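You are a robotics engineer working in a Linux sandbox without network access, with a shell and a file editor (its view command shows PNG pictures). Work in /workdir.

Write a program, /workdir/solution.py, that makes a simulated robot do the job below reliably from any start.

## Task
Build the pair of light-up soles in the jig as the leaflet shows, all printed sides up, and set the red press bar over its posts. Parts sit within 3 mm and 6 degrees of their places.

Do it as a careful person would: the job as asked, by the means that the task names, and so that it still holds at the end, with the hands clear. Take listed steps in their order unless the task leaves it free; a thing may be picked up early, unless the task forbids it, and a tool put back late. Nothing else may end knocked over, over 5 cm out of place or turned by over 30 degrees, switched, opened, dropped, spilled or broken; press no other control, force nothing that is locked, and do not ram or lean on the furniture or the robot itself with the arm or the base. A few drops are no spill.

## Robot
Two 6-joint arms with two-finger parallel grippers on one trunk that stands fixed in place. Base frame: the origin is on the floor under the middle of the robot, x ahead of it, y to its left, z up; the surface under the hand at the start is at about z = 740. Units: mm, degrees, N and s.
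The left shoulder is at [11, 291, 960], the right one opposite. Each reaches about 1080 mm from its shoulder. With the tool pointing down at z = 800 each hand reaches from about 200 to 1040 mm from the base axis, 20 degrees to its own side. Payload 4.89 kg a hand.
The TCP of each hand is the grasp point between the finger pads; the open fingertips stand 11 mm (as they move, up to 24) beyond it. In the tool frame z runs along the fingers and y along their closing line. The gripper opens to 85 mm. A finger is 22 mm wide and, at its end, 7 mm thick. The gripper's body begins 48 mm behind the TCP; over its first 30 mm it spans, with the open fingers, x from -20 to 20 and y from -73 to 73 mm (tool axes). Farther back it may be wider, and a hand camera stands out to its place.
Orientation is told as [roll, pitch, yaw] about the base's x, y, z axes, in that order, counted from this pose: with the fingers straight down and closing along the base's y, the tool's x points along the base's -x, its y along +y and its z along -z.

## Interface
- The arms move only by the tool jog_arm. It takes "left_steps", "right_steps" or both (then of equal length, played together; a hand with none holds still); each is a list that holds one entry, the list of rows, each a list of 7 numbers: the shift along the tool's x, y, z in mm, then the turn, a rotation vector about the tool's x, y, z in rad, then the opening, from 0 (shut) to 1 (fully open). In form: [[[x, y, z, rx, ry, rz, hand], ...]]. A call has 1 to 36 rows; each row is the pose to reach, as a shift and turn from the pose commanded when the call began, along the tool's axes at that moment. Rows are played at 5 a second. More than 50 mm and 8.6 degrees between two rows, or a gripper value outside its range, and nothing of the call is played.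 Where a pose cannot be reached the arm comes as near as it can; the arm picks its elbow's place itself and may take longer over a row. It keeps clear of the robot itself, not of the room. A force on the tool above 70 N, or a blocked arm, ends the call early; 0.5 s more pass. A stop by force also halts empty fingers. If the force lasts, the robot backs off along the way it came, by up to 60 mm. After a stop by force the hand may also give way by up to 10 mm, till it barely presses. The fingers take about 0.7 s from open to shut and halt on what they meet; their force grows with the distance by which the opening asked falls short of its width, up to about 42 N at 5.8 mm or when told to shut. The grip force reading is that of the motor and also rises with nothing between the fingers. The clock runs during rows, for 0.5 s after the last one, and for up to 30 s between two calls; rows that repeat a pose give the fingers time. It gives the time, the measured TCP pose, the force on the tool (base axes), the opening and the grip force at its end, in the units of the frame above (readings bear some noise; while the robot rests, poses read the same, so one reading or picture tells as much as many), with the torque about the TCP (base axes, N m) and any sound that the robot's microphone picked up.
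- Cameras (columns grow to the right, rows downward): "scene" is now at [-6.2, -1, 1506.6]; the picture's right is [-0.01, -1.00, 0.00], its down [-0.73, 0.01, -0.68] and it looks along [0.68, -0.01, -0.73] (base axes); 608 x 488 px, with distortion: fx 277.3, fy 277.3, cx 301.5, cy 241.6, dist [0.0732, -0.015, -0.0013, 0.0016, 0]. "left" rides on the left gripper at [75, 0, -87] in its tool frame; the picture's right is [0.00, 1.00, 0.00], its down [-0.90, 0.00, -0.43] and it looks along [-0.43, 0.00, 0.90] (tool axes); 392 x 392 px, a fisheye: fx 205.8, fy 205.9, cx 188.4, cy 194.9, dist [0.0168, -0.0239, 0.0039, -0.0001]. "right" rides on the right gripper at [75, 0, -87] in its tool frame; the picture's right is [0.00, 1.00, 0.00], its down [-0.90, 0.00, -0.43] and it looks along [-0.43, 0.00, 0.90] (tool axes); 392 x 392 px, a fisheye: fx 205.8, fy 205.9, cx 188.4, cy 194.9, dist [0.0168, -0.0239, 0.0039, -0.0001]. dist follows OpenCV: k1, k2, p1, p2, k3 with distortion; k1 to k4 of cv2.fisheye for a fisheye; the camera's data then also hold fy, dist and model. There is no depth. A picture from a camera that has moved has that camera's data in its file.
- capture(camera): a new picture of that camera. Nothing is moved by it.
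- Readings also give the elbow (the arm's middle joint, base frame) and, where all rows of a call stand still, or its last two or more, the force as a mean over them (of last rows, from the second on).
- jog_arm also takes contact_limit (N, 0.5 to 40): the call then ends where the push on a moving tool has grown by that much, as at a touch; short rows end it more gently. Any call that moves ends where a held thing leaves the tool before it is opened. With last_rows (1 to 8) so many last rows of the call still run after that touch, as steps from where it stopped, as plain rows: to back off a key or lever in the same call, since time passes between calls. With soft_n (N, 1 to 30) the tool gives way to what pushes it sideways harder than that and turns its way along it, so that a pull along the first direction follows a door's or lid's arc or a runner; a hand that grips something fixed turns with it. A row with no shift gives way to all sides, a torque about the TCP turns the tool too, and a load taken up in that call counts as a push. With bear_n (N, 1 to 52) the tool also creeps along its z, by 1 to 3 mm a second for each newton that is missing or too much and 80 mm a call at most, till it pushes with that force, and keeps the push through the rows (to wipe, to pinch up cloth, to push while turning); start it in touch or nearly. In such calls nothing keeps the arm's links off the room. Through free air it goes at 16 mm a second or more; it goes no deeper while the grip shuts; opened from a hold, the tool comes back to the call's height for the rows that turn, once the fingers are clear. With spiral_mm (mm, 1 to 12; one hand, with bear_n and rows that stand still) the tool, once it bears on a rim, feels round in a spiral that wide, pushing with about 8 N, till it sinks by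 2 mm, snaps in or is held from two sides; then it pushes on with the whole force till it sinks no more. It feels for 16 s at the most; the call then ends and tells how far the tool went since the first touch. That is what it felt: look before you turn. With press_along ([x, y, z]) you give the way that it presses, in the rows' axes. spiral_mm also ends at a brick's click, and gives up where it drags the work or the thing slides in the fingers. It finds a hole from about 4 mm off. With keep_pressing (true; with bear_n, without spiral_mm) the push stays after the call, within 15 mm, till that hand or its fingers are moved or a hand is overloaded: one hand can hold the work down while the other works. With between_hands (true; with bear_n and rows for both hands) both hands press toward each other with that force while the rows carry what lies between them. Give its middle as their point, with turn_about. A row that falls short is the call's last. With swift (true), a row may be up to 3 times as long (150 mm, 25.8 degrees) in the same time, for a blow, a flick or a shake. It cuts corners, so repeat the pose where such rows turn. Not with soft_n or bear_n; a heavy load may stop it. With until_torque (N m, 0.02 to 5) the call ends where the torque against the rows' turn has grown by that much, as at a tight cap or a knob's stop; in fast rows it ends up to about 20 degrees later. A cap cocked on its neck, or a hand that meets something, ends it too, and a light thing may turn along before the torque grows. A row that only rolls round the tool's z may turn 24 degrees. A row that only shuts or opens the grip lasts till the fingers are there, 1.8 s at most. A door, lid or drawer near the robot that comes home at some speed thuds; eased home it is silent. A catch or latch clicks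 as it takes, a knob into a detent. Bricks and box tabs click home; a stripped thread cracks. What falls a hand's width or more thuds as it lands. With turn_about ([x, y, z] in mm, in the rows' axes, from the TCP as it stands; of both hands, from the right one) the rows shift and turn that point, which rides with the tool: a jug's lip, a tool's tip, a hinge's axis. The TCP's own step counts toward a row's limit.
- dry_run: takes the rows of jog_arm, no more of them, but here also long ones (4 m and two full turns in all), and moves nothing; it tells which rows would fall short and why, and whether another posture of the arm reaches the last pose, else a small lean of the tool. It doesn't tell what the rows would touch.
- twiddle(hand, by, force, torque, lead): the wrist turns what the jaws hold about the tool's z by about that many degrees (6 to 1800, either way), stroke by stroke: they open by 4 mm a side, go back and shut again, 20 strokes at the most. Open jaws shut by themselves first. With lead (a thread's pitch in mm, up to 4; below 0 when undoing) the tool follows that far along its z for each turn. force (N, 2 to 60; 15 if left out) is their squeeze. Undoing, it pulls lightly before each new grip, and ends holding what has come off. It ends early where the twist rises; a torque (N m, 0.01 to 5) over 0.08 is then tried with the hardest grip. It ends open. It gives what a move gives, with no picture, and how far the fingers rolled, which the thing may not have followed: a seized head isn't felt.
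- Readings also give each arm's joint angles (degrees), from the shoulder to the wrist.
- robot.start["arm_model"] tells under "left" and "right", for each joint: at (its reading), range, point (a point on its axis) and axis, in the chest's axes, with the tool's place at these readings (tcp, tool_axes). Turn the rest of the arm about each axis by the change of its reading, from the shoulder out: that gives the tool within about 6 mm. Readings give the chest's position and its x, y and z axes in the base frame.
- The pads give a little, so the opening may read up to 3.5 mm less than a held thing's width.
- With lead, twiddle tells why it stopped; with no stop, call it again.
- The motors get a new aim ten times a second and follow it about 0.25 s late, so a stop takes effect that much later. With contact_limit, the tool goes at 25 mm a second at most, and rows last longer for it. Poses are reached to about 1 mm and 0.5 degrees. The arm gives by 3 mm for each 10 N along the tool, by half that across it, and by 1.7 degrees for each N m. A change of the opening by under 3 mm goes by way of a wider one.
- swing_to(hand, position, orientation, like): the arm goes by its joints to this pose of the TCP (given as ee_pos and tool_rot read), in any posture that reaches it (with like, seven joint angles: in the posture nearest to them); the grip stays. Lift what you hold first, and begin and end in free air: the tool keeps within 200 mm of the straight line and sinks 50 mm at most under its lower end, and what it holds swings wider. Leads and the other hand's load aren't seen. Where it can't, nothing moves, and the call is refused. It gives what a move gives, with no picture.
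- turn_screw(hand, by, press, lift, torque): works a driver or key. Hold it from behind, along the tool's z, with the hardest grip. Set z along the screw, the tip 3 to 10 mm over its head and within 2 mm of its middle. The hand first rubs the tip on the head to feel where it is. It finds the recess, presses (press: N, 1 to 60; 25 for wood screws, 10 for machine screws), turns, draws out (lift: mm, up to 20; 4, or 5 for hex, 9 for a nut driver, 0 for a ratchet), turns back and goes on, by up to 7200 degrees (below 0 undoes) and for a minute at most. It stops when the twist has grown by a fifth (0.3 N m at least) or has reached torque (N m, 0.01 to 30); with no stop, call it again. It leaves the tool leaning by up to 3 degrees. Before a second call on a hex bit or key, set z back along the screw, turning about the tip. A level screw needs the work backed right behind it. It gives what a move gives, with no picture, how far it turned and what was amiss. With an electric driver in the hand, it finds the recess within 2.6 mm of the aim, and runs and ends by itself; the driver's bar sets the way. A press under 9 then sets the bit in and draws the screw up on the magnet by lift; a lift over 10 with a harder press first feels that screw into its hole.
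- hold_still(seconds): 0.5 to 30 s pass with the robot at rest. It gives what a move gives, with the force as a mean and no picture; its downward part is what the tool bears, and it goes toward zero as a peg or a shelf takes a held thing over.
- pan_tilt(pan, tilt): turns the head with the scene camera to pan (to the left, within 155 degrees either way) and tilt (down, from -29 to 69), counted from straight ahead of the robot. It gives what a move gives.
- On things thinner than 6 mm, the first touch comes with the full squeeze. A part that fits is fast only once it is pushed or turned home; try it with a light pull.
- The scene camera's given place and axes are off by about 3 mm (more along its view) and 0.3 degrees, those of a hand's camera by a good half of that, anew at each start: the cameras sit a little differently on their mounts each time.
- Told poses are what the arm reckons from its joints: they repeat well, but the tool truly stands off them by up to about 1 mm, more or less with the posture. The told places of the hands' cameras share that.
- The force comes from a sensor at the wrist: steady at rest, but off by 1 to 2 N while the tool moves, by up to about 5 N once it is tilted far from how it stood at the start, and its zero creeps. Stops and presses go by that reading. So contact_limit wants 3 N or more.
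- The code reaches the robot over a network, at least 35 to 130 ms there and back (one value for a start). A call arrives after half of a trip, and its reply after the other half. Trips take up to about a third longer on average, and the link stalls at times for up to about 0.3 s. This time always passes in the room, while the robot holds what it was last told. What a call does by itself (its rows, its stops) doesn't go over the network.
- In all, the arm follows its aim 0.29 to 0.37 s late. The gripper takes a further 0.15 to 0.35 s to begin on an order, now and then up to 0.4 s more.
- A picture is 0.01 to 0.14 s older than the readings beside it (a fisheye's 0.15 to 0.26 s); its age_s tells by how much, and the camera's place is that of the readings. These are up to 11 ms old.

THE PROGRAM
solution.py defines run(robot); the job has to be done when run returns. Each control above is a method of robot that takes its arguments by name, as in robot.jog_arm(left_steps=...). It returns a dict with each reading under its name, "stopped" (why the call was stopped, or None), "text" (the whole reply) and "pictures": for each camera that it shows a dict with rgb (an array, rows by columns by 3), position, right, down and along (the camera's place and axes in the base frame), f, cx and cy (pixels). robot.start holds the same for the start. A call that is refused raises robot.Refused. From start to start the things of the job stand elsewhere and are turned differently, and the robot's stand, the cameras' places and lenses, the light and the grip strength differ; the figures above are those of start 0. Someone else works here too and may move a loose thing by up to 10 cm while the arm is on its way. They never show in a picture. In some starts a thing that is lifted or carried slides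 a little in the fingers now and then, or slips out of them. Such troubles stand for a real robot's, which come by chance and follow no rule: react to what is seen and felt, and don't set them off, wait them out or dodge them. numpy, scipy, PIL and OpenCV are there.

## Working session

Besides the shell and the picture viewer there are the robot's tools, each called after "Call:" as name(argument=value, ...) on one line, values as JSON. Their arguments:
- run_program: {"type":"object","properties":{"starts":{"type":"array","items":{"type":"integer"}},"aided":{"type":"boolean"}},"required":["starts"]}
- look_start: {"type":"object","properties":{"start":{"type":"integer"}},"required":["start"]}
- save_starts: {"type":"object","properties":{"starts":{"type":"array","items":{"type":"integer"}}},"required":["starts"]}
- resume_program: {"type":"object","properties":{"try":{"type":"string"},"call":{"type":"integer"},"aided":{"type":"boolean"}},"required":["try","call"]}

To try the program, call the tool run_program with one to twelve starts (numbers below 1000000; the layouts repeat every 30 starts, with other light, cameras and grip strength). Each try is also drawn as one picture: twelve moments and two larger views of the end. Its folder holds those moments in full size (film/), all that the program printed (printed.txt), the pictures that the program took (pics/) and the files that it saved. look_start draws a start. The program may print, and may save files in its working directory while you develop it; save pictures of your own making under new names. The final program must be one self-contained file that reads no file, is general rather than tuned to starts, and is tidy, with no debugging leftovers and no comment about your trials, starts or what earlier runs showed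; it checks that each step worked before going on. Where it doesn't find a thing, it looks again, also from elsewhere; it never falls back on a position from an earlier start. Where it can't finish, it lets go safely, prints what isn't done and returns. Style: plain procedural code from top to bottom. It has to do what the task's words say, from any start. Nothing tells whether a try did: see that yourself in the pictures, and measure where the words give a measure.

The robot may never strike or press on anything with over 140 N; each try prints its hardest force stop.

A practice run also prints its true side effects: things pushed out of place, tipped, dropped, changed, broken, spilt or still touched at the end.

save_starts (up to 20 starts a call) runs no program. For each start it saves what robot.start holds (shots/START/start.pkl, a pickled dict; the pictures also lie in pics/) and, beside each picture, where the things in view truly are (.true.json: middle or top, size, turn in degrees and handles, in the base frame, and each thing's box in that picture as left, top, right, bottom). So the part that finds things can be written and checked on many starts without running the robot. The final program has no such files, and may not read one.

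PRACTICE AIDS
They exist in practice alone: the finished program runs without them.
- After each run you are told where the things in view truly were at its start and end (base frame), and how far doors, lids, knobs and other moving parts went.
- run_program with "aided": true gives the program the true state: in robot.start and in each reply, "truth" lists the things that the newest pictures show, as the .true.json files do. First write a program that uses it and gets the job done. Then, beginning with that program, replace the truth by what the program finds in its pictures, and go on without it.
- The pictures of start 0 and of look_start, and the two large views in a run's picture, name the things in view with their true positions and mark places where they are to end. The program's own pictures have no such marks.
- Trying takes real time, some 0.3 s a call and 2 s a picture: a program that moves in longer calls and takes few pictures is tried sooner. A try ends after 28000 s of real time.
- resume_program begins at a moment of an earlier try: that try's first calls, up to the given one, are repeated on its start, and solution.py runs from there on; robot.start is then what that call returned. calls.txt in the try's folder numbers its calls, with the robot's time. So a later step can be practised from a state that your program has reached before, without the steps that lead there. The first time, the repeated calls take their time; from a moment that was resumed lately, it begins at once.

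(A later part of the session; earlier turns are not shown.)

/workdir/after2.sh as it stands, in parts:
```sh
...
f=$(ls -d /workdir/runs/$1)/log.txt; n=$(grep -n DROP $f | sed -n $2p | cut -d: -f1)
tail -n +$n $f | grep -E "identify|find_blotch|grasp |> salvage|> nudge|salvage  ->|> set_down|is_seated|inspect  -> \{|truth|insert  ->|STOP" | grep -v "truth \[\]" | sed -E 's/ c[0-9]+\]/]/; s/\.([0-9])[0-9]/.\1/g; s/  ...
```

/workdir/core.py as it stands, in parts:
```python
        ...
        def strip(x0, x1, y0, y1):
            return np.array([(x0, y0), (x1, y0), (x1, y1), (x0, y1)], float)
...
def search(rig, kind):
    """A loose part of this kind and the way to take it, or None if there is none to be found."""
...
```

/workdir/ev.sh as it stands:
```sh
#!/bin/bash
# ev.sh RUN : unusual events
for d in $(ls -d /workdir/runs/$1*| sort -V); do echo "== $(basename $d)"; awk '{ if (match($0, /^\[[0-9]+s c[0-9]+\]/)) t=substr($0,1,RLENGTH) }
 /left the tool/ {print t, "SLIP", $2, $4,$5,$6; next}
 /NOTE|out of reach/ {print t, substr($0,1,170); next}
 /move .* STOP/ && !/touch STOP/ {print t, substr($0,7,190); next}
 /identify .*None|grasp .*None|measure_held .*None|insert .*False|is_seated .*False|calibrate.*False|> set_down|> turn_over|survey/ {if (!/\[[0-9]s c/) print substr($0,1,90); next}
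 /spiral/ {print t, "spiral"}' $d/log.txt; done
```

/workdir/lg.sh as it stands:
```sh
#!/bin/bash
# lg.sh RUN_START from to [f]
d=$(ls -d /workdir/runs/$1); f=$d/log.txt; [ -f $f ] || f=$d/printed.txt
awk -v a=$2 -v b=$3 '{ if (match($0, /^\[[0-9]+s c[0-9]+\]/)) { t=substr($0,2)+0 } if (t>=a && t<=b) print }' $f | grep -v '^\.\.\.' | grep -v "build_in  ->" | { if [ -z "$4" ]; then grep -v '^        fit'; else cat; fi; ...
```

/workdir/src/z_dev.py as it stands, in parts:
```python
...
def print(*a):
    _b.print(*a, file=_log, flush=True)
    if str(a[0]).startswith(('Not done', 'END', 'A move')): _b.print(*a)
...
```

Call:
run_program(starts=[100,101,102,103,104,105,106,107,108,117], aided=true)

```text
start 100: the program ran to its end; ended at 593 s after 335 calls; force stops 0; side effects: none; picture: runs/019_start100/film.png
truly, at the start (base frame, mm): left outsole middle [628.0, -24.0, 749.0], turned -102.0 degrees; light module middle [803.0, 448.0, 746.0], turned 150.0 degrees; arch support middle [758.0, 61.0, 746.0], turned -136.0 degrees; toe cushion middle [808.0, -52.0, 746.0], turned -35.0 degrees; left midsole middle [563.0, 492.0, 759.0], turned -96.0 degrees; left insole middle [606.0, -247.0, 758.0], turned -96.0 degrees; right outsole middle [671.0, 345.0, 749.0], turned -98.0 degrees; light module middle [748.0, 259.0, 746.0], turned 82.0 degrees; arch support middle [818.0, -236.0, 746.0], turned 66.0 degrees; toe cushion middle [779.0, -185.0, 746.0], turned -16.0 degrees; right midsole middle [613.0, -154.0, 759.0], turned -93.0 degrees; right insole middle [570.0, 584.0, 758.0], turned -93.0 degrees; press bar middle [464.0, -382.0, 752.0], turned -27.0 degrees; wooden rest middle [606.0, -200.0, 748.0], turned -94.0 degrees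; leaflet middle [962.0, 177.0, 873.0], turned -90.0 degrees
truly, at the end (base frame, mm): left outsole middle [616.0, 202.0, 757.0], turned -90.0 degrees; left insole middle [615.0, 202.0, 766.0], turned -91.0 degrees; right outsole middle [616.0, 97.0, 757.0], turned -90.0 degrees; right insole middle [615.0, 97.0, 766.0], turned -90.0 degrees; press bar middle [570.0, 150.0, 780.0], turned 90.0 degrees; wooden rest middle [563.0, 538.0, 748.0], turned -94.0 degrees
END [593s c335] 13 done; views 63 cpu 17

start 101: the program ran to its end; ended at 689 s after 385 calls; force stops 0; side effects: none; picture: runs/019_start101/film.png
truly, at the start (base frame, mm): left outsole middle [619.0, -68.0, 749.0], turned -104.0 degrees; light module middle [879.0, 570.0, 746.0], turned -93.0 degrees; arch support middle [917.0, -286.0, 746.0], turned 10.0 degrees; toe cushion middle [791.0, 37.0, 746.0], turned -126.0 degrees; left midsole middle [580.0, 498.0, 759.0], turned -81.0 degrees; left insole middle [579.0, -290.0, 758.0], turned -82.0 degrees; right outsole middle [639.0, 344.0, 749.0], turned -85.0 degrees; light module middle [794.0, 142.0, 746.0], turned 99.0 degrees; arch support middle [778.0, -30.0, 746.0], turned 156.0 degrees; toe cushion middle [737.0, -455.0, 746.0], turned 24.0 degrees; right midsole middle [564.0, -198.0, 759.0], turned -79.0 degrees; right insole middle [563.0, 589.0, 758.0], turned -78.0 degrees; press bar middle [773.0, -372.0, 752.0], turned 1.0 degrees; wooden rest middle [568.0, -244.0, 748.0], turned -81.0 degrees
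truly, at the end (base frame, mm): left outsole middle [666.0, 202.0, 757.0], turned -90.0 degrees; left midsole middle [665.0, 202.0, 760.0], turned -90.0 degrees; left insole middle [666.0, 202.0, 766.0], turned -90.0 degrees; right outsole middle [666.0, 97.0, 757.0], turned -90.0 degrees; right insole middle [665.0, 98.0, 766.0], turned -89.0 degrees; press bar middle [620.0, 150.0, 780.0], turned 90.0 degrees; wooden rest middle [569.0, 543.0, 748.0], turned -79.0 degrees; wooden rest middle [568.0, -244.0, 748.0], turned -81.0 degrees
END [689s c385] 13 done; views 76 cpu 22

start 102: the program ran to its end; ended at 643 s after 381 calls; force stops 0; side effects: none; picture: runs/019_start102/film.png
truly, at the start (base frame, mm): left outsole middle [675.0, 67.0, 749.0], turned -109.0 degrees; light module middle [605.0, 691.0, 746.0], turned -86.0 degrees; arch support middle [929.0, 87.0, 746.0], turned -123.0 degrees; toe cushion middle [872.0, -74.0, 746.0], turned -56.0 degrees; left midsole middle [742.0, 559.0, 759.0], turned -96.0 degrees; left insole middle [738.0, -165.0, 758.0], turned -96.0 degrees; right outsole middle [711.0, 428.0, 749.0], turned -99.0 degrees; light module middle [850.0, 295.0, 746.0], turned 136.0 degrees; arch support middle [917.0, 267.0, 746.0], turned 86.0 degrees; toe cushion middle [1000.0, 9.0, 746.0], turned 80.0 degrees; right midsole middle [745.0, -72.0, 759.0], turned -93.0 degrees; right insole middle [748.0, 651.0, 758.0], turned -93.0 degrees; press bar middle [709.0, -263.0, 752.0], turned 170.0 degrees; wooden rest middle [738.0, -118.0, 748.0], turned -94.0 degrees; wooden rest middle [742.0, 605.0, 748.0], turned -94.0 degrees
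truly, at the end (base frame, mm): left outsole middle [716.0, 302.0, 757.0], turned -90.0 degrees; left insole middle [715.0, 302.0, 766.0], turned -90.0 degrees; right outsole middle [715.0, 197.0, 757.0], turned -90.0 degrees; right insole middle [715.0, 197.0, 766.0], turned -90.0 degrees; press bar middle [670.0, 250.0, 780.0], turned -90.0 degrees; wooden rest middle [742.0, 605.0, 748.0], turned -94.0 degrees
END [643s c381] 13 done; views 69 cpu 23

start 103: the program ran to its end; ended at 643 s after 370 calls; force stops 0; side effects: none; picture: runs/019_start103/film.png
truly, at the start (base frame, mm): left outsole middle [689.0, -21.0, 749.0], turned 111.0 degrees; light module middle [784.0, 555.0, 746.0], turned 134.0 degrees; arch support middle [842.0, -204.0, 746.0], turned 111.0 degrees; toe cushion middle [760.0, -404.0, 746.0], turned 76.0 degrees; left midsole middle [582.0, 459.0, 759.0], turned -93.0 degrees; left insole middle [591.0, -250.0, 758.0], turned -90.0 degrees; right outsole middle [521.0, 335.0, 749.0], turned -102.0 degrees; light module middle [695.0, 303.0, 746.0], turned -100.0 degrees; arch support middle [844.0, -81.0, 746.0], turned -54.0 degrees; toe cushion middle [727.0, -204.0, 746.0], turned 91.0 degrees; right midsole middle [588.0, -157.0, 759.0], turned -87.0 degrees; right insole middle [584.0, 552.0, 758.0], turned -90.0 degrees; press bar middle [576.0, -335.0, 752.0], turned -3.0 degrees; wooden rest middle [587.0, -203.0, 748.0], turned -88.0 degrees; wooden rest middle [580.0, 505.0, 748.0], turned -91.0 degrees
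truly, at the end (base frame, mm): left outsole middle [615.0, 202.0, 757.0], turned -90.0 degrees; left insole middle [614.0, 202.0, 766.0], turned -90.0 degrees; right outsole middle [615.0, 97.0, 757.0], turned -90.0 degrees; right insole middle [616.0, 97.0, 766.0], turned -90.0 degrees; press bar middle [570.0, 150.0, 780.0], turned 90.0 degrees; wooden rest middle [580.0, 505.0, 748.0], turned -91.0 degrees
END [643s c370] 13 done; views 68 cpu 26

start 104: the program ran to its end; ended at 575 s after 333 calls; force stops 0; side effects: none; picture: runs/019_start104/film.png
truly, at the start (base frame, mm): left outsole middle [587.0, -66.0, 749.0], turned -95.0 degrees; light module middle [670.0, 282.0, 746.0], turned -134.0 degrees; arch support middle [816.0, 77.0, 746.0], turned -122.0 degrees; toe cushion middle [763.0, -152.0, 746.0], turned -61.0 degrees; left midsole middle [791.0, 317.0, 759.0], turned -90.0 degrees; left insole middle [614.0, -286.0, 758.0], turned -107.0 degrees; right outsole middle [577.0, 593.0, 749.0], turned 115.0 degrees; light module middle [853.0, 10.0, 746.0], turned 35.0 degrees; arch support middle [865.0, -189.0, 746.0], turned 64.0 degrees; toe cushion middle [837.0, -305.0, 746.0], turned -136.0 degrees; right midsole middle [639.0, -197.0, 759.0], turned -104.0 degrees; right insole middle [790.0, 410.0, 758.0], turned -87.0 degrees; press bar middle [772.0, -422.0, 752.0], turned 157.0 degrees; wooden rest middle [624.0, -241.0, 748.0], turned -105.0 degrees; wooden rest middle [787.0, 363.0, 748.0], turned -89.0 degrees
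truly, at the end (base frame, mm): left outsole middle [666.0, 152.0, 757.0], turned -90.0 degrees; left insole middle [666.0, 153.0, 766.0], turned -90.0 degrees; right outsole middle [666.0, 47.0, 757.0], turned -90.0 degrees; right insole middle [665.0, 47.0, 766.0], turned -90.0 degrees; press bar middle [620.0, 100.0, 780.0], turned -90.0 degrees
END [575s c333] 13 done; views 62 cpu 16

start 105: the program ran to its end; ended at 733 s after 395 calls; force stops 0; side effects: none; picture: runs/019_start105/film.png
truly, at the start (base frame, mm): left outsole middle [695.0, -86.0, 749.0], turned -103.0 degrees; light module middle [823.0, 397.0, 746.0], turned -94.0 degrees; arch support middle [867.0, -109.0, 746.0], turned 146.0 degrees; toe cushion middle [972.0, -253.0, 746.0], turned -25.0 degrees; left midsole middle [692.0, 432.0, 759.0], turned -66.0 degrees; left insole middle [725.0, -308.0, 758.0], turned -61.0 degrees; right outsole middle [661.0, 284.0, 749.0], turned -84.0 degrees; light module middle [788.0, 241.0, 746.0], turned 91.0 degrees; arch support middle [897.0, 57.0, 746.0], turned -5.0 degrees; toe cushion middle [988.0, -376.0, 746.0], turned 64.0 degrees; right midsole middle [678.0, -228.0, 759.0], turned -58.0 degrees; right insole middle [652.0, 516.0, 758.0], turned -63.0 degrees; press bar middle [715.0, -468.0, 752.0], turned -23.0 degrees; wooden rest middle [699.0, -269.0, 748.0], turned -59.0 degrees
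truly, at the end (base frame, mm): left outsole middle [766.0, 152.0, 757.0], turned -90.0 degrees; left insole middle [765.0, 152.0, 766.0], turned -90.0 degrees; right outsole middle [766.0, 47.0, 757.0], turned -90.0 degrees; right insole middle [765.0, 47.0, 766.0], turned -90.0 degrees; press bar middle [720.0, 99.0, 780.0], turned 90.0 degrees; wooden rest middle [670.0, 473.0, 748.0], turned -65.0 degrees
END [733s c395] 13 done; views 70 cpu 68

start 106: the program ran to its end; ended at 703 s after 392 calls; force stops 0; side effects: none; picture: runs/019_start106/film.png
truly, at the start (base frame, mm): left outsole middle [579.0, 33.0, 749.0], turned -96.0 degrees; light module middle [792.0, 272.0, 746.0], turned -75.0 degrees; arch support middle [790.0, -81.0, 746.0], turned 110.0 degrees; toe cushion middle [787.0, 132.0, 746.0], turned -146.0 degrees; left midsole middle [567.0, 507.0, 759.0], turned -116.0 degrees; left insole middle [532.0, -183.0, 758.0], turned -110.0 degrees; right outsole middle [813.0, 490.0, 749.0], turned 1.0 degrees; light module middle [857.0, 347.0, 746.0], turned -140.0 degrees; arch support middle [707.0, -210.0, 746.0], turned -130.0 degrees; toe cushion middle [989.0, -101.0, 746.0], turned -1.0 degrees; right midsole middle [561.0, -95.0, 759.0], turned -107.0 degrees; right insole middle [605.0, 592.0, 758.0], turned -113.0 degrees; press bar middle [579.0, -358.0, 752.0], turned -28.0 degrees; wooden rest middle [544.0, -138.0, 748.0], turned -108.0 degrees; wooden rest middle [584.0, 551.0, 748.0], turned -114.0 degrees
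truly, at the end (base frame, mm): left outsole middle [666.0, 252.0, 757.0], turned -90.0 degrees; left insole middle [666.0, 252.0, 766.0], turned -90.0 degrees; right outsole middle [666.0, 147.0, 757.0], turned -90.0 degrees; right insole middle [665.0, 147.0, 766.0], turned -91.0 degrees; press bar middle [620.0, 200.0, 780.0], turned 90.0 degrees; wooden rest middle [584.0, 551.0, 748.0], turned -114.0 degrees
END [702s c392] 13 done; views 74 cpu 19

start 107: the program ran to its end; ended at 650 s after 367 calls; force stops 0; side effects: none; picture: runs/019_start107/film.png
truly, at the start (base frame, mm): left outsole middle [476.0, 6.0, 749.0], turned 63.0 degrees; light module middle [443.0, 345.0, 746.0], turned -154.0 degrees; arch support middle [740.0, 111.0, 746.0], turned 176.0 degrees; toe cushion middle [682.0, -104.0, 746.0], turned 129.0 degrees; left midsole middle [507.0, 516.0, 759.0], turned -123.0 degrees; left insole middle [537.0, -231.0, 758.0], turned -78.0 degrees; right outsole middle [707.0, 376.0, 749.0], turned -93.0 degrees; light module middle [899.0, 526.0, 746.0], turned -96.0 degrees; arch support middle [785.0, 167.0, 746.0], turned 149.0 degrees; toe cushion middle [929.0, -48.0, 746.0], turned -84.0 degrees; right midsole middle [515.0, -141.0, 759.0], turned -75.0 degrees; right insole middle [556.0, 596.0, 758.0], turned -120.0 degrees; press bar middle [772.0, -297.0, 752.0], turned 2.0 degrees; wooden rest middle [523.0, -186.0, 748.0], turned -76.0 degrees; leaflet middle [955.0, 222.0, 873.0], turned -91.0 degrees; wooden rest middle [529.0, 558.0, 748.0], turned -121.0 degrees
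truly, at the end (base frame, mm): left outsole middle [615.0, 252.0, 757.0], turned -90.0 degrees; left insole middle [615.0, 252.0, 766.0], turned -90.0 degrees; right outsole middle [616.0, 148.0, 757.0], turned -90.0 degrees; right insole middle [615.0, 147.0, 766.0], turned -90.0 degrees; press bar middle [570.0, 199.0, 780.0], turned 90.0 degrees; wooden rest middle [529.0, 558.0, 748.0], turned -121.0 degrees; green last middle [620.0, -870.0, 773.0], turned -102.0 degrees
END [650s c367] 13 done; views 70 cpu 21

start 108: the program ran to its end; ended at 770 s after 412 calls; force stops 0; side effects: none; picture: runs/019_start108/film.png
truly, at the start (base frame, mm): left outsole middle [552.0, -110.0, 749.0], turned -89.0 degrees; light module middle [764.0, 205.0, 746.0], turned -104.0 degrees; arch support middle [748.0, -69.0, 746.0], turned -177.0 degrees; toe cushion middle [745.0, -157.0, 746.0], turned 21.0 degrees; left midsole middle [608.0, 274.0, 759.0], turned -88.0 degrees; left insole middle [566.0, -297.0, 758.0], turned -92.0 degrees; right outsole middle [757.0, 68.0, 749.0], turned -173.0 degrees; light module middle [750.0, 266.0, 746.0], turned -81.0 degrees; arch support middle [620.0, -450.0, 746.0], turned -129.0 degrees; toe cushion middle [869.0, -217.0, 746.0], turned 136.0 degrees; right midsole middle [567.0, -204.0, 759.0], turned -89.0 degrees; right insole middle [602.0, 367.0, 758.0], turned -85.0 degrees; press bar middle [710.0, -381.0, 752.0], turned -3.0 degrees; wooden rest middle [563.0, -251.0, 748.0], turned -91.0 degrees; wooden rest middle [602.0, 320.0, 748.0], turned -86.0 degrees; leaflet middle [925.0, 46.0, 873.0], turned -89.0 degrees
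truly, at the end (base frame, mm): left outsole middle [616.0, 153.0, 757.0], turned -90.0 degrees; left insole middle [615.0, 153.0, 766.0], turned -90.0 degrees; right outsole middle [615.0, 47.0, 757.0], turned -90.0 degrees; right insole middle [614.0, 47.0, 766.0], turned -90.0 degrees; press bar middle [571.0, 100.0, 780.0], turned 90.0 degrees; wooden rest middle [602.0, 320.0, 748.0], turned -86.0 degrees; wooden rest middle [563.0, -250.0, 748.0], turned -91.0 degrees
END [770s c412] 13 done; views 74 cpu 20

start 117: the program ran to its end; ended at 719 s after 388 calls; force stops 0; side effects: none; picture: runs/019_start117/film.png
truly, at the start (base frame, mm): left outsole middle [618.0, -129.0, 749.0], turned -87.0 degrees; light module middle [602.0, 600.0, 746.0], turned -161.0 degrees; arch support middle [696.0, -51.0, 746.0], turned -59.0 degrees; toe cushion middle [974.0, -229.0, 746.0], turned -163.0 degrees; left midsole middle [615.0, 395.0, 759.0], turned -93.0 degrees; left insole middle [603.0, -343.0, 758.0], turned -101.0 degrees; right outsole middle [837.0, 511.0, 749.0], turned -33.0 degrees; light module middle [529.0, 279.0, 746.0], turned -174.0 degrees; arch support middle [789.0, -87.0, 746.0], turned 155.0 degrees; toe cushion middle [802.0, -209.0, 746.0], turned 47.0 degrees; right midsole middle [618.0, -251.0, 759.0], turned -98.0 degrees; right insole middle [617.0, 488.0, 758.0], turned -90.0 degrees; press bar middle [597.0, -456.0, 752.0], turned 16.0 degrees; wooden rest middle [607.0, -297.0, 748.0], turned -99.0 degrees; wooden rest middle [613.0, 442.0, 748.0], turned -91.0 degrees
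truly, at the end (base frame, mm): left outsole middle [616.0, 153.0, 757.0], turned -90.0 degrees; left insole middle [615.0, 153.0, 766.0], turned -90.0 degrees; right outsole middle [615.0, 47.0, 757.0], turned -90.0 degrees; right insole middle [615.0, 48.0, 766.0], turned -90.0 degrees; press bar middle [570.0, 100.0, 780.0], turned 90.0 degrees; wooden rest middle [613.0, 441.0, 748.0], turned -91.0 degrees; wooden rest middle [607.0, -297.0, 748.0], turned -99.0 degrees
END [719s c388] 13 done; views 73 cpu 24
```

```bash
cd /workdir && cat > judge.py <<'EOF'
"""judge.py RUN : truth of the covered parts from the aided logs"""
import re, glob, sys, ast, numpy as np
P = {'light mod': -53.7, 'arch supp': -10.9, 'toe cushi': 39.9}
for d in sorted(glob.glob(f'runs/{sys.argv[1]}_*'), key=lambda p: int(p.split('start')[1])):
    L = open(d + '/log.txt').read().split('\n'); last = {}; out = []
    for i, l in enumerate(L):
        m = re.search(r'is_seated \[(\w+) ([a-z ]+) (left|right)\] -> True', l)
        if m: last[m[2]] = ast.literal_eval(L[i + 1].strip()[6:])
    soles = [t for t in last.get('outsole', [])]
    for kind, ts in last.items():
        e = []
        for name, c, yaw, tilt in ts:
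            if name in P:
                dist = min((np.array(c[:2]) - np.array(s[1][:2]) - [P[name], 0] for s in soles), key=np.linalg.norm)
                e.append((np.linalg.norm(dist), abs(c[2] - 758), 0 if 'toe' in name else abs((yaw + 90) % 180 - 90), tilt if 'mod' in name else min(tilt, 180 - tilt)))
            elif 'sole' in kind and kind != 'outsole':
                dist = min((np.array(c[:2]) - np.array(s[1][:2]) for s in soles), key=np.linalg.norm)
                e.append((np.linalg.norm(dist), abs(c[2] - (760 if kind == 'midsole' else 766)), abs((yaw + 180) % 360 - 180), tilt))
        if e: out.append(f"{kind[:4]}x{len(e)} " + '/'.join(f'{x:.0f}' for x in np.max(e, 0)))
    print(d[5:], '  '.join(out))
EOF
python3 judge.py 019; ./ev.sh 019 | cut -c1-130
```

```text
019_start100 lighx2 2/0/1/0  archx2 2/0/1/0  toe x2 1/0/0/0  midsx2 0/0/1/0  insox2 1/0/1/0
019_start101 lighx2 1/0/1/0  archx2 1/0/0/0  toe x2 2/0/0/0  midsx2 1/0/0/0  insox2 1/0/1/0
019_start102 lighx2 2/0/1/0  archx2 1/0/0/0  toe x2 1/0/0/0  midsx2 1/0/0/0  insox2 1/1/0/1
019_start103 lighx2 1/0/1/0  archx2 1/0/0/0  toe x2 1/0/0/0  midsx2 0/0/0/0  insox2 1/0/0/0
019_start104 lighx2 1/0/0/0  archx2 1/0/0/0  toe x2 1/0/0/0  midsx2 1/0/0/0  insox2 1/0/0/0
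019_start105 lighx2 1/0/1/0  archx2 2/0/0/0  toe x2 2/0/0/0  midsx2 1/0/0/0  insox2 1/0/0/0
019_start106 lighx2 1/0/0/0  archx2 1/0/1/0  toe x2 1/0/0/0  midsx2 1/0/0/0  insox2 1/0/1/0
019_start107 lighx2 0/0/1/0  archx2 1/0/1/0  toe x2 1/0/0/0  midsx2 1/0/1/0  insox2 0/0/0/0
019_start108 lighx2 1/0/1/0  archx2 1/0/0/0  toe x2 1/0/0/0  midsx2 1/0/1/0  insox2 1/0/0/0
019_start117 lighx2 2/5/1/7  archx2 1/0/0/0  toe x2 1/0/0/0  midsx2 1/0/0/0  insox2 1/0/0/0
== 019_start100
== 019_start101
[271s c152] SLIP right (654.5 97.6 794.7
[396s c219] SLIP right (638.2 98.2 802.5
[399s c220]   insert  -> False 
[407s c226]   is_seated [right midsole right] -> False 
[416s c230]   identify [midsole] -> None 
[418s c232]   identify [midsole] -> None 
[422s c234]   survey [] ->  
[480s c268] SLIP right (703.3 97.5 824.9
[482s c270]   measure_held [right midsole right] -> None 
[482s c270]   insert  -> False 
[482s c270] > set_down [ right midsole right (636.55 -0.87 748.08 4.7 -1.47 14.65) (-37.58
[493s c277]   is_seated [right midsole right] -> False 
[503s c281]   identify [midsole] -> None 
[505s c283]   identify [midsole] -> None 
[508s c285]   survey [] ->  
[539s c300] SLIP right (726.4 97.4 789.1
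== 019_start102
[232s c144] > set_down [ left arch support right (929.24 87.65 739.92 147.63 0.06 -0.08) (
[296s c182] > set_down [ right toe cushion left (873.12 -74.3 739.93 0 0.02 0.03) (0.34 0.
[373s c222] > set_down [ right toe cushion right (1000.06 9.07 741.21 -0.07 -0.32 0.13) (1
[449s c265] SLIP left (777 303.5 788.8
== 019_start103
[187s c104] > set_down [ left light module right (694.54 302.39 740.56 170.29 0.01 -0) (0.
[334s c187] SLIP right (655.9 202 807
[338s c188]   insert  -> False 
[346s c194]   is_seated [right toe cushion left] -> False 
[453s c256] SLIP right (554.7 97.5 789.1
== 019_start104
== 019_start105
[173s c100] > set_down [ left light module right (788.55 239.69 740.59 1.36 -0.01 -0) (4.0
[291s c164] > set_down [ left arch support right (896.32 55.68 739.88 85.31 -0 0.02) (-9.6
[364s c203] > set_down [ right toe cushion left (987.88 -375.88 740.55 -0.02 -0.08 -0.01) 
[471s c243] > set_down [ right toe cushion right (972.18 -252.73 740.9 -0.07 -0.11 -0) (-8
== 019_start106
[88s c50]   is_seated [left outsole left] -> False 
[243s c146] move right spiral STOP (653.5 250.7 785.1 -0.6 -0.5 0.9) want  F [0.4, 0.9, 1.0] T [0.13, 0.09, 0.0] gap 16.0 stopped 
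[262s c152] move right spiral STOP (653.7 250.7 785.1 -0.3 -0.5 0.8) want  F [0.5, 0.9, 0.9] T [0.07, 0.12, -0.01] gap 16.0 stoppe
[407s c228] > set_down [ right toe cushion right (987.49 -101.75 741.15 -0.06 -0.21 0.05) 
[441s c241]   grasp [] -> None 
== 019_start107
[235s c128] SLIP left (661.6 224 843.9
[237s c129]   insert  -> False 
[244s c134]   is_seated [left arch support left] -> False 
[385s c215] > set_down [ right toe cushion right (929.59 -48.98 740.92 -0.05 -0.15 0.05) (
== 019_start108
[215s c126] move right spiral STOP (604.1 153.6 785 -0.6 -0.9 -0.4) want  F [-0.9, -1.6, 1.4] T [-0.02, -0.02, 0.02] gap 15.9 stop
[238s c132] move right spiral STOP (604.1 153.7 784.7 0 -0.7 -0.4) want  F [-1.1, -1.9, 0.7] T [0.01, -0.08, 0.01] gap 15.9 stoppe
[260s c138] move right spiral STOP (604 151.7 784.5 -0 -0.6 1.2) want  F [0.8, 1.5, 0.5] T [-0.05, 0.09, 0.0] gap 15.9 stopped in 
[277s c142]   insert  -> False 
[277s c142] > set_down [ right arch support left (620.74 -448.19 740.02 140.85 0.01 0) (-0
[432s c226] > set_down [ right toe cushion right (869.75 -215.23 740.56 -0.04 -0.1 0.04) (
[461s c242] move right spiral STOP (654.1 47.4 784.2 -0 0 0.7) want  F [0.4, 2.4, 1.0] T [-0.13, -0.01, -0.02] gap 33.9 stopped in
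[479s c248] move right spiral STOP (654.2 47.4 784.3 0.3 -0.4 0.6) want  F [0.3, 1.3, 1.5] T [0.02, 0.04, -0.04] gap 33.9 stopped 
[497s c254] move right spiral STOP (653.7 47.6 784.3 0.3 -0.2 0.8) want  F [0.5, 0.9, -0.4] T [0.06, 0.0, -0.04] gap 33.9 stopped 
[513s c258]   insert  -> False 
[513s c258] > set_down [ right toe cushion right (831 -299.37 740.83 -0.06 0 -0) (0.78 -0.
== 019_start117
[185s c102] spiral
[218s c110] SLIP left (563.4 47.7 798
[306s c156] > set_down [ right arch support right (695.7 -49.94 740.34 31.13 -0.01 0) (0.0
[371s c192] SLIP right (742.4 -61.3 843.8
[373s c193]   insert  -> False 
[380s c198]   is_seated [right toe cushion left] -> False 
[385s c200]   identify [toe cushion] -> None 
[387s c202]   identify [toe cushion] -> None 
[391s c204]   survey [] ->  
[450s c235] > set_down [ right toe cushion right (973.45 -228.29 740.96 -0.05 -0.14 0.06) 
```

```bash
cd /workdir && W=250 ./lg.sh 019_start117 160 240 f | grep -v "> inspect"
```

```text
[165s c92]   press_home [left light module left] -> True 
        fit [21] (616.67 151.9 747.78 0.42 -0.03 0) q=0.81
[165s c92]   is_seated [left light module left] -> True 
        truth [('light mod', [602.0, 600.0, 746.0], -71.0, 0), ('light mod', [561.0, 152.0, 758.0], 1.0, 0)]
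        fit [22] (603.62 599.24 740.38 109.43 -0 0) q=0.95
        fit [22] (603.63 599.22 739.89 151.72 -0 0) q=0.41
        fit [22] (603.65 599.22 739.94 174.2 -0 0) q=0.50
        fit [22] (603.63 599.23 739.95 224.14 0 -0) q=0.52
[169s c94]   identify [light module] -> [left (603.62 599.24 740.38 109.43 -0 0)] 
        truth [('light mod', [602.0, 600.0, 746.0], -71.0, 0), ('light mod', [561.0, 152.0, 758.0], 1.0, 0)]
[169s c94]   inspect  -> {hand=left grip=(0 0 30.63 0 0 0) width=22.00 opening=31.00 direct=True cost=5.89 kind=light module side=right pose=(603.62 599.24 740.38 109.43 -0 0) view= overturned=False} 
        fit [22, 23] (603.58 599.23 740.57 109.7 -0.02 0.01) q=0.93
        fit [23] (603.54 599.24 740.55 109.73 -0.04 0) q=0.91
      move left touch ok (603.9 599 771.2 109.4 -0.1 -0.1) want (603.58 599.23 771.2 109.7 0 0) F [-0.5, 0.6, 0.4] gap 30.8  
      move left  ok (603.9 598.9 771.2 109.9 -0.1 -0.1) want  F [-0.3, 1.1, 0.6] gap 22.0  
[181s c100]   grasp [] -> (0.37 0.24 -30.63 -0.2 0.08 0.11) 
[181s c100] > insert [ light module right left (0.37 0.24 -30.63 -0.2 0.08 0.11) 22.00] {}
        fit [24] (1.22 0.04 -30.87 0 0.39 0.02) q=0.78
[185s c102]   measure_held [left light module right] -> (1.22 0.04 -30.87 0 0.39 0.02) 
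        fit [24] (616.39 47.33 747.79 0.39 -0.01 -0) q=0.86
      move left bear ok (561.4 47.3 789.4 0.5 -0.3 0) want  F [-1.4, 0.9, 5.3] gap 21.7  
      move left bear ok (560.5 47.7 786.8 0.5 -0.1 -0.1) want (561.4 47.3 789.4 0.5 -0.3 0) F [-3.0, 0.6, 0.0] gap 21.7  
      move left spiral ok (561 48.1 784.6 -0.5 0.3 -0.8) want  F [-15.5, -4.8, 10.6] gap 21.7  ['the left tool went since the first touch: [0.4, 0.3, 0.0]']
        fit [25] (1.37 0.32 -31.06 -0 0.51 -0.06) q=0.60
        fit [25] (8.11 0.19 -38.95 0 -5.69 -0.54) q=0.77
        fit [25] (7.86 0.18 -38.68 0 -5.4 -0.6) q=0.77
        fit [25] (16.42 0.1 -41.98 -0 -32.64 -0.24) q=0.45
        fit [25] (8.63 0.23 -39.57 0 -6.16 -0.4) q=0.78
[214s c108]   measure_held [left light module right] -> (8.63 0.23 -39.57 0 -6.16 -0.4) 
        fit [25] (619.03 48.72 748 2.2 -0.12 0) q=0.17
      move left bear ok (562.1 49.5 790.6 0.6 5.3 0.1) want  F [0.1, -2.6, 2.5] gap 21.7  
[218s c110]   insert  -> True 
      move left  ok (562.1 49.5 790.5 0.5 5.3 0) want  F [-0.3, 1.2, 0.6] gap 26.9  
        fit [26] (561.1 48.14 755.71 0.75 4.91 0.11) q=0.87
      move left touch STOP (560.7 47.6 790 0.3 0 -0.2) want (561.1 48.14 784.5 0.39 0 0) F [-1.0, 0.3, 1.0] gap 2.4  
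      move left bear ok (562.5 47.7 789.9 0.3 0 -0.2) want (562.69 47.56 790 0.39 0 0) F [-0.5, 0.7, 2.0] gap 2.4  
      move left bear ok (563.2 47.8 787.1 0.3 -0.1 0.1) want (562.5 47.7 789.9 0.3 0 -0.2) F [-1.0, 2.8, 3.5] gap 0.0  
      move left  STOP (563.4 47.7 798 0.3 0 0.2) want (563.2 47.8 845 0.3 -0.1 0.1) F [-0.5, 1.0, 0.4] gap 2.1 : the held thing left the tool; the commanded pose is now the  
```

```bash
cd /workdir && W=230 ./lg.sh 019_start108 190 278 f | grep -v "> inspect"
```

```text
[193s c114]   press_home [left light module right] -> True 
        fit [25] (615.91 46.75 748.35 0.06 -0.02 0) q=0.78
[193s c114]   is_seated [left light module right] -> True 
        truth [('light mod', [562.0, 48.0, 758.0], 1.0, 0), ('light mod', [561.0, 152.0, 758.0], 1.0, 0)]
        fit [26] (620.74 -448.19 740.02 140.85 0.01 0) q=0.95
[200s c118]   identify [arch support] -> [left (620.74 -448.19 740.02 140.85 0.01 0)] 
        truth [('arch supp', [748.0, -69.0, 746.0], -87.0, 0), ('arch supp', [620.0, -450.0, 746.0], -39.0, 0)]
[200s c118]   inspect  -> {hand=right grip=(0 0 30.28 180 0 0) width=16.00 opening=25.00 direct=True cost=4.86 kind=arch support side=left pose=(620.74 -448.19 740.02 140.85 0.01 0) view= overturned=False} 
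        fit [26, 27] (620.72 -448.2 740.27 140.87 0.04 -0) q=0.89
        fit [27] (620.71 -448.21 740.28 140.86 0.07 -0.02) q=0.83
      move right touch ok (620.9 -448.4 770.6 -39.2 -0.2 0.1) want (620.72 -448.2 770.56 -39.13 0 0) F [0.0, 0.3, 0.4] gap 25.5  
      move right  ok (620.9 -448.4 770.7 -39.2 -0.2 0.1) want  F [-0.2, 0.2, 0.6] gap 15.9  
[210s c124]   grasp [] -> (-0.37 -0.01 -30.42 -179.93 -0.16 0.1) 
[210s c124] > insert [ arch support left right (-0.37 -0.01 -30.42 -179.93 -0.16 0.1) 16.00] {}
        fit [28] (-1.32 0.34 -30.72 -179.99 -0.27 0.05) q=0.74
[215s c126]   measure_held [right arch support left] -> (-1.32 0.34 -30.72 -179.99 -0.27 0.05) 
        fit [28] (615.29 153.93 747.96 0.18 -0.01 -0) q=0.90
      move right bear ok (605 152.8 789.3 -0 -0.2 0.2) want  F [-1.1, -0.4, 4.4] gap 15.9  
      move right bear ok (605.1 152.9 784.7 0.2 0 0) want (605 152.8 789.3 -0 -0.2 0.2) F [-3.6, -1.3, 3.2] gap 15.9  
      move right spiral STOP (604.1 153.6 785 -0.6 -0.9 -0.4) want  F [-0.9, -1.6, 1.4] gap 15.9 : it sank and bears again, or is held from two sides; the com ['the right tool went since the first touch: [-1.1, 0.7, 0.1]']
        fit [29] (-1.15 0.71 -30.87 -179.99 -0.36 0.09) q=0.72
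[238s c132]   measure_held [right arch support left] -> (-1.15 0.71 -30.87 -179.99 -0.36 0.09) 
        fit [29] (615.66 154.21 747.84 -0.39 0.02 0) q=0.88
      move right bear ok (605 153.4 789.2 -0.2 -0.6 0.1) want  F [-1.4, -1.4, 4.1] gap 15.9  
      move right bear ok (604.9 153.4 784.5 -0.4 -0.4 0.2) want (605 153.4 789.2 -0.2 -0.6 0.1) F [-2.9, -2.1, 2.4] gap 15.9  
      move right spiral STOP (604.1 153.7 784.7 0 -0.7 -0.4) want  F [-1.1, -1.9, 0.7] gap 15.9 : it sank and bears again, or is held from two sides; the com ['the right tool went since the first touch: [-0.8, 0.5, 0.1]']
        fit [30] (-1.03 0.86 -31.01 -179.99 -0.43 0.09) q=0.70
        fit [30] (-0.67 0.81 -31.52 -179.99 -0.31 0.91) q=0.73
        fit [30] (-15.67 0.55 -13.96 -179.99 -0.11 -0.07) q=0.47
        fit [30] (11.84 0.7 -45.97 -179.99 -0.64 0.93) q=0.52
        fit [30] (-0.54 0.8 -31.72 -179.99 -0.26 0.88) q=0.73
[260s c138]   measure_held [right arch support left] -> (-1.03 0.86 -31.01 -179.99 -0.43 0.09) 
        fit [30] (615.54 154.67 747.87 -0.07 0.03 0) q=0.90
      move right bear ok (605.8 154.2 789.7 -0.2 -0.7 0.2) want  F [-0.6, -1.2, 4.6] gap 15.9  
      move right bear ok (605 153.5 785.2 -0.2 -0.2 0) want (605.8 154.2 789.7 -0.2 -0.7 0.2) F [-2.6, -1.7, 1.3] gap 15.9  
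      move right spiral STOP (604 151.7 784.5 -0 -0.6 1.2) want  F [0.8, 1.5, 0.5] gap 15.9 : it sank and bears again, or is held from two sides; the com ['the right tool went since the first touch: [-1.2, -1.9, 0.1]']
[277s c142]   insert  -> False 
[277s c142] > set_down [ right arch support left (620.74 -448.19 740.02 140.85 0.01 0) (-0.37 -0.01 -30.42 -179.93 -0.16 0.1) 16.00] {}
      move right touch STOP (729.8 -240.2 772.8 -120.1 0 0.1) want (729.86 -240.25 750 -120.07 -0.16 0) F [-0.1, -0.5, 0.5] gap 15.9  
      move right  ok (729.8 -240.2 772.9 -120.1 0 0.1) want  F [-0.5, -0.1, -0.1] gap 23.2  
```

```bash
cd /workdir && cat > zstat.py <<'EOF'
import re, glob, sys, numpy as np
num=lambda s:np.array([float(x) for x in re.findall(r'-?\d+\.?\d*',s)])
for d in sorted(glob.glob(f'runs/{sys.argv[1]}_*'), key=lambda p: int(p.split('start')[1])):
    L=open(d+'/log.txt').read().split('\n'); jz={}; out=[]
    for i,l in enumerate(L):
        m=re.search(r'calibrate \[(\w+)\] -> True \((.*?)\)\((.*?)\)',l)
        if m: jz[m[1]]=num(m[2])[2]; out.append(f'{m[1][0]}:{jz[m[1]]-740:+.1f}/{num(m[3])[2]:+.1f}')
        m=re.search(r'measure_held \[(\w+) (light module|arch support|toe cushion) \w+\] -> \((.*?)\)',l)
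        if m:
            goal=jz[m[1]]+12-num(m[3])[2]; zs=[]
            for x in L[i+1:i+7]:
                mm=re.search(r'move \w+ (bear|spiral) \w+ \((.*?)\)',x)
                if mm: zs.append(f'{num(mm[2])[2]-goal:.1f}')
                if 'insert  ->' in x or 'measure_held' in x: break
            out.append(m[1][0]+m[2][0]+':'+','.join(zs))
    print(d[10:],' '.join(out))
EOF
python3 zstat.py 019; python3 zstat.py 014
```

```text
tart100 l:+0.5/+1.4 r:+0.4/+2.8 ll:0.0 ll:4.5,0.4 la:0.2 ra:4.6,0.1 rt:5.1,0.9 rt:0.3
tart101 l:+0.3/+0.6 r:+0.8/-0.4 ll:4.3,0.4 ll:4.4,-0.0 ra:4.6,0.5 ra:0.3 rt:0.9 lt:4.9,0.7
tart102 l:+0.5/+3.6 r:+1.1/-0.7 ll:3.5,-0.3 ll:-0.5 la:0.0 la:-0.2 lt:1.3 lt:5.5,1.1
tart103 l:+0.5/+2.1 r:+0.7/+3.3 ll:5.6,1.4 ll:0.0 ra:-0.7 ra:-0.3 lt:0.8 rt:0.8
tart104 l:+0.2/+4.2 r:+0.8/+3.8 ll:5.3,0.6 ll:0.6 la:3.9,0.0 ra:4.3,-0.0 rt:5.5,0.9 rt:5.5,0.8
tart105 l:-0.1/-0.3 r:+0.2/+0.8 ll:3.9,-0.5 ll:4.4,0.2 ra:3.7,-0.5 la:4.4,0.2 lt:0.7 rt:1.3
tart106 l:+0.2/+2.3 r:+0.3/-0.8 ll:5.0,0.7 ll:4.2,0.2 ra:5.9,1.8,1.9 ra:6.7,1.6,1.8 ra:6.0,1.4 ra:0.0 lt:5.4,1.3 rt:4.8,0.9
tart107 l:+0.7/-1.1 r:+0.3/+0.2 ll:1.1 ll:5.3,0.9 la:-0.2 la:2.1,0.6 rt:0.8 lt:1.1
tart108 l:+0.2/+1.1 r:-0.1/-1.5 ll:0.2 ll:4.9,0.6 ra:6.6,2.1,2.4 ra:6.4,1.7,1.9 ra:6.8,2.3,1.6 ra:5.7,1.2 ra:0.8 rt:5.1,0.8 rt:3.9,2.3,2.4 rt:6.0,2.0,2.2 rt:6.0,1.6,2.0 rt:0.4
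tart117 l:-0.2/-0.3 r:+0.6/-5.3 ll:4.0,0.0 ll:6.7,4.1,1.9 ll:-0.8 ra:3.9,-0.1 ra:-0.1 rt:5.6,1.4 rt:5.1,1.1
tart15 l:+0.5/-4.4 r:+0.5/+1.1 ll:3.6,-0.1 ll:-0.1 ra:0.3 la:0.2 rt:4.9,0.6 lt:2.9,0.6
tart18 l:+0.0/-2.0 r:+1.5/-1.6 ll:-0.0 ll:0.0 ra:0.4 ra:2.4,0.6 rt:5.5,0.9 rt:4.6,0.6
tart22 l:+0.5/+1.1 r:+0.3/-1.5 ll:1.9,0.2 rl:4.2,0.1 ra:4.1,-0.1 ra:5.4,2.5,0.2 rt:4.9,0.9 lt:4.2,0.8
tart23 l:-0.3/-0.9 r:+0.0/+0.5 ll:5.7,0.8 ll:0.3 ra:-0.8 la:-0.4 lt:1.0 rt:0.0
tart24 l:+0.2/-1.8 r:+0.9/-4.1 ll:-0.4 ll:-0.4 ra:3.7,-0.1 la:-1.0 lt:4.8,0.8 lt:5.6,1.3
tart25 l:+0.4/+2.0 r:+0.8/+0.7 rl:-0.1 ll:1.6,-0.8 ra:3.8,-0.2 la:4.4,0.0 rt:0.3 lt:2.2,0.5
tart26 l:+1.0/-1.8 r:+0.0/+1.3 ll:4.3,0.5 ll:4.9,0.9 la:4.2,0.3 ra:0.9 rt:4.9,0.7 rt:0.8
tart27 l:+0.4/-1.7 r:+0.7/-5.1 ll:-0.2 ll:1.8,0.4 ra:0.9 ra:0.1 rt:4.9,0.9 rt:4.9,1.2
tart28 l:+0.1/+2.2 r:+0.3/+1.2 ll:4.0,0.3 ll:6.6,1.5,1.8 ll:5.3,1.0 la:-0.0 ra:-0.4 lt:5.2,1.3 rt:0.1
tart29 l:-0.2/-0.1 r:+0.3/-2.7 ll:-0.3 ll:1.1 la:4.6,0.5 rt:5.3,1.2 lt:1.6,1.5,1.4
```

```bash
cd /workdir && W=210 ./lg.sh 019_start101 385 545 | grep -v "> inspect" | sed -E 's/\.([0-9])[0-9]/.\1/g; s/ kind=.*//'
```

```text
[386s c213]   identify [midsole] -> [right (564.4 -198.2 756.7 10.9 -0.1 0.0)] 
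        truth [('left mids', [580.0, 498.0, 759.0], 9.0, 0), ('right mid', [564.0, -198.0, 759.0], 11.0, 0)]
[386s c213]   inspect  -> {hand=right grip=(-28 0 23.2 0 0 0) width=50.7 opening=59.7 direct=True cost=4.1
      move right touch ok (537.2 -203.3 780.4 11.1 -0.2 0.1) want (537.0 -203.4 780.1 10.8 0 0) F [0.1, 0.2, 0.2] gap 60.3  
      move right  ok (537.1 -203.3 780.4 11.1 -0.2 0.1) want  F [0.2, 0.6, 0.4] gap 50.8  
[396s c219]   grasp [] -> (27.8 -0.3 -23.6 -0.2 0.2 -0.0) 
[396s c219] > insert [ midsole right right (27.8 -0.3 -23.6 -0.2 0.2 -0.0) 50.7] {}
      move right  STOP (638.2 98.2 802.5 0.6 -0.2 0.2) want (638.0 97.4 801.3 0.3 -0.2 0) F [0.1, 0.2, 0.2] gap 44.1 : the held thing left the tool; the commanded pose is now th 
[399s c220]   insert  -> False 
      move right  ok (638.2 98.2 802.6 0.6 -0.2 0.2) want  F [0.1, 0.0, -0.2] gap 60.0  
[407s c226]   is_seated [right midsole right] -> False 
        truth [('left mids', [580.0, 498.0, 759.0], 9.0, 0), ('right mid', [636.0, -2.0, 751.0], 5.0, 15)]
[416s c230]   identify [midsole] -> None 
        truth [('left mids', [580.0, 498.0, 759.0], 9.0, 0), ('right mid', [636.0, -2.0, 751.0], 5.0, 15)]
[418s c232]   identify [midsole] -> None 
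        truth [('left mids', [580.0, 498.0, 759.0], 9.0, 0), ('right mid', [636.0, -2.0, 751.0], 5.0, 15)]
[418s c232]   inspect  -> None 
[422s c234]   survey [] ->  
        truth [('right mid', [636.0, -2.0, 751.0], 5.0, 15)]
[426s c236]   identify [midsole] -> [left (579.6 498.7 756.5 8.9 -0.0 0.0)] 
        truth [('left mids', [580.0, 498.0, 759.0], 9.0, 0), ('right mid', [636.0, -2.0, 751.0], 5.0, 15)]
[426s c236]   inspect  -> {hand=left grip=(-28 0 23.2 0 0 0) width=50.7 opening=59.7 direct=True cost=4.1
      move left touch ok (552.1 494.8 780.1 9 -0.2 -0.1) want (552.0 494.4 779.9 8.9 0 0) F [-0.2, 0.2, 0.3] gap 60.3  
      move left  ok (552.1 494.7 780.1 9 -0.2 -0.1) want  F [0.2, 0.5, 0.2] gap 50.8  
[435s c242]   grasp [] -> (27.7 -0.2 -23.5 -0.0 0.2 0.1) 
[435s c242] > insert [ midsole left left (27.7 -0.2 -23.5 -0.0 0.2 0.1) 50.7] {}
[438s c244]   measure_held [left midsole left] -> (27.5 0.0 -23.4 -1.1 0.2 0.0) 
      move left bear ok (636.3 202.6 787.8 1.1 -0.1 0) want  F [-0.7, 0.8, 5.0] gap 50.8  
[442s c246]   insert  -> True 
      move left  ok (636.3 202.6 787.9 1.1 -0.1 0) want  F [0.9, 0.5, 0.2] gap 55.7  
      move left touch STOP (726.1 203.2 787.9 0.1 0.1 0) want (725.6 203.2 785 -0.0 0 0) F [0.0, 1.3, 1.5] gap 2.0  
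      move left touch STOP (603.5 203.3 787.8 0.1 0.1 0) want (603.7 203.2 785 -0.0 0 0) F [0.1, 0.4, 1.5] gap 1.7  
[461s c258]   press_home [left midsole left] -> True 
[461s c258]   is_seated [left midsole left] -> True 
        truth [('left mids', [665.0, 202.0, 760.0], 0.0, 0), ('right mid', [636.0, -2.0, 751.0], 5.0, 15)]
[470s c262]   identify [midsole] -> [right (636.5 -0.8 748.0 4.7 -1.4 14.6)] 
        truth [('left mids', [665.0, 202.0, 760.0], 0.0, 0), ('right mid', [636.0, -2.0, 751.0], 5.0, 15)]
[470s c262]   inspect  -> {hand=right grip=(38 0 20.0 0 0 0) width=65.0 opening=74.0 direct=True cost=19.8
      move right touch ok (674.1 -3.2 768.9 4.8 -1.5 14.7) want (674.4 -2.8 768.5 4.7 -1.5 14.5) F [-0.1, 0.1, 0.0] gap 73.9  
      move right  ok (674.1 -3.2 768.8 4.8 -1.5 14.7) want  F [0.0, -0.1, -0.1] gap 65.2  
[480s c268]   grasp [] -> (-37.5 0.1 -20.4 -0.0 -0.0 -0.1) 
[480s c268] > insert [ midsole right right (-37.5 0.1 -20.4 -0.0 -0.0 -0.1) 65.0] {}
      move right  STOP (703.3 97.5 824.9 0.3 0.5 0) want (703.5 97.2 798.2 0.1 0.0 0) F [0.0, 0.2, 0.2] gap 61.5 : the held thing left the tool; the commanded pose is now the 
[482s c270]   measure_held [right midsole right] -> None 
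[482s c270]   insert  -> False 
[482s c270] > set_down [ right midsole right (636.5 -0.8 748.0 4.7 -1.4 14.6) (-37.5 0.1 -20.4 -0.0 -0.0 -0.1) 65.0] {}
[487s c273]   set_down  -> None 
      move right  ok (673.8 1.8 799.4 4.8 -1.4 0) want  F [0.3, 0.6, 0.1] gap 73.7  
[493s c277]   is_seated [right midsole right] -> False 
        truth [('left mids', [665.0, 202.0, 760.0], 0.0, 0), ('right mid', [651.0, 9.0, 753.0], 4.0, 19)]
[503s c281]   identify [midsole] -> None 
        truth [('left mids', [665.0, 202.0, 760.0], 0.0, 0), ('right mid', [651.0, 9.0, 753.0], 4.0, 19)]
[505s c283]   identify [midsole] -> None 
        truth [('left mids', [665.0, 202.0, 760.0], 0.0, 0), ('right mid', [651.0, 9.0, 753.0], 4.0, 19)]
[505s c283]   inspect  -> None 
[508s c285]   survey [] ->  
        truth [('right mid', [651.0, 9.0, 753.0], 4.0, 19)]
[514s c287]   identify [midsole] -> [right (650.0 11.2 750.3 3.6 -1.3 19.1)] 
        truth [('left mids', [665.0, 202.0, 760.0], 0.0, 0), ('right mid', [651.0, 9.0, 753.0], 4.0, 19)]
[522s c290]   identify [midsole] -> [right (651.4 10.4 750.5 3.6 -1.3 19)] 
        truth [('left mids', [665.0, 202.0, 760.0], 0.0, 0), ('right mid', [651.0, 9.0, 753.0], 4.0, 19)]
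[522s c290]   inspect  -> {hand=right grip=(38 0 20.0 0 0 0) width=65.0 opening=74.0 direct=True cost=22.0
      move right touch ok (689.2 6.5 770.6 3.6 -1.4 18.5) want (689.2 6.1 770.2 3.6 -1.6 18.6) F [-0.2, -0.2, 0.2] gap 74.5  
      move right  ok (689.2 6.4 770.5 3.6 -1.4 18.5) want  F [0.1, -0.3, 0.1] gap 65.2  
[533s c296]   grasp [] -> (-37.9 -0.3 -20.2 0.1 -0.1 0.1) 
[533s c296] > insert [ midsole right right (-37.9 -0.3 -20.2 0.1 -0.1 0.1) 65.0] {}
[535s c298]   measure_held [right midsole right] -> (-37.7 -0.6 -20.1 -0.0 0 -0.0) 
      move right bear ok (703.9 98.6 785.3 0.1 0 0.1) want  F [-0.5, 2.1, 4.7] gap 65.2  
[539s c300]   insert  -> True 
      move right  ok (703.9 98.6 785.3 0.1 0.1 0) want  F [0.2, 0.2, 0.3] gap 69.6  
      move right touch STOP (726.5 97.7 788.5 -0 0 0) want (726.5 97.6 785.5 0.1 0 0) F [0.7, 0.5, 0.4] gap 0.0  
      move right  STOP (726.4 97.4 789.1 -0.1 0.2 0) want (604.5 97.2 808.5 0.1 0 0) F [0.8, 0.3, 0.3] gap 1.7 : the held thing left the tool; the commanded pose is now the 
      move right touch STOP (604.1 97.2 788.5 -0 0.1 0) want (604.5 97.2 785.5 0.1 0 0) F [0.2, 0.5, 0.7] gap 1.7  
```

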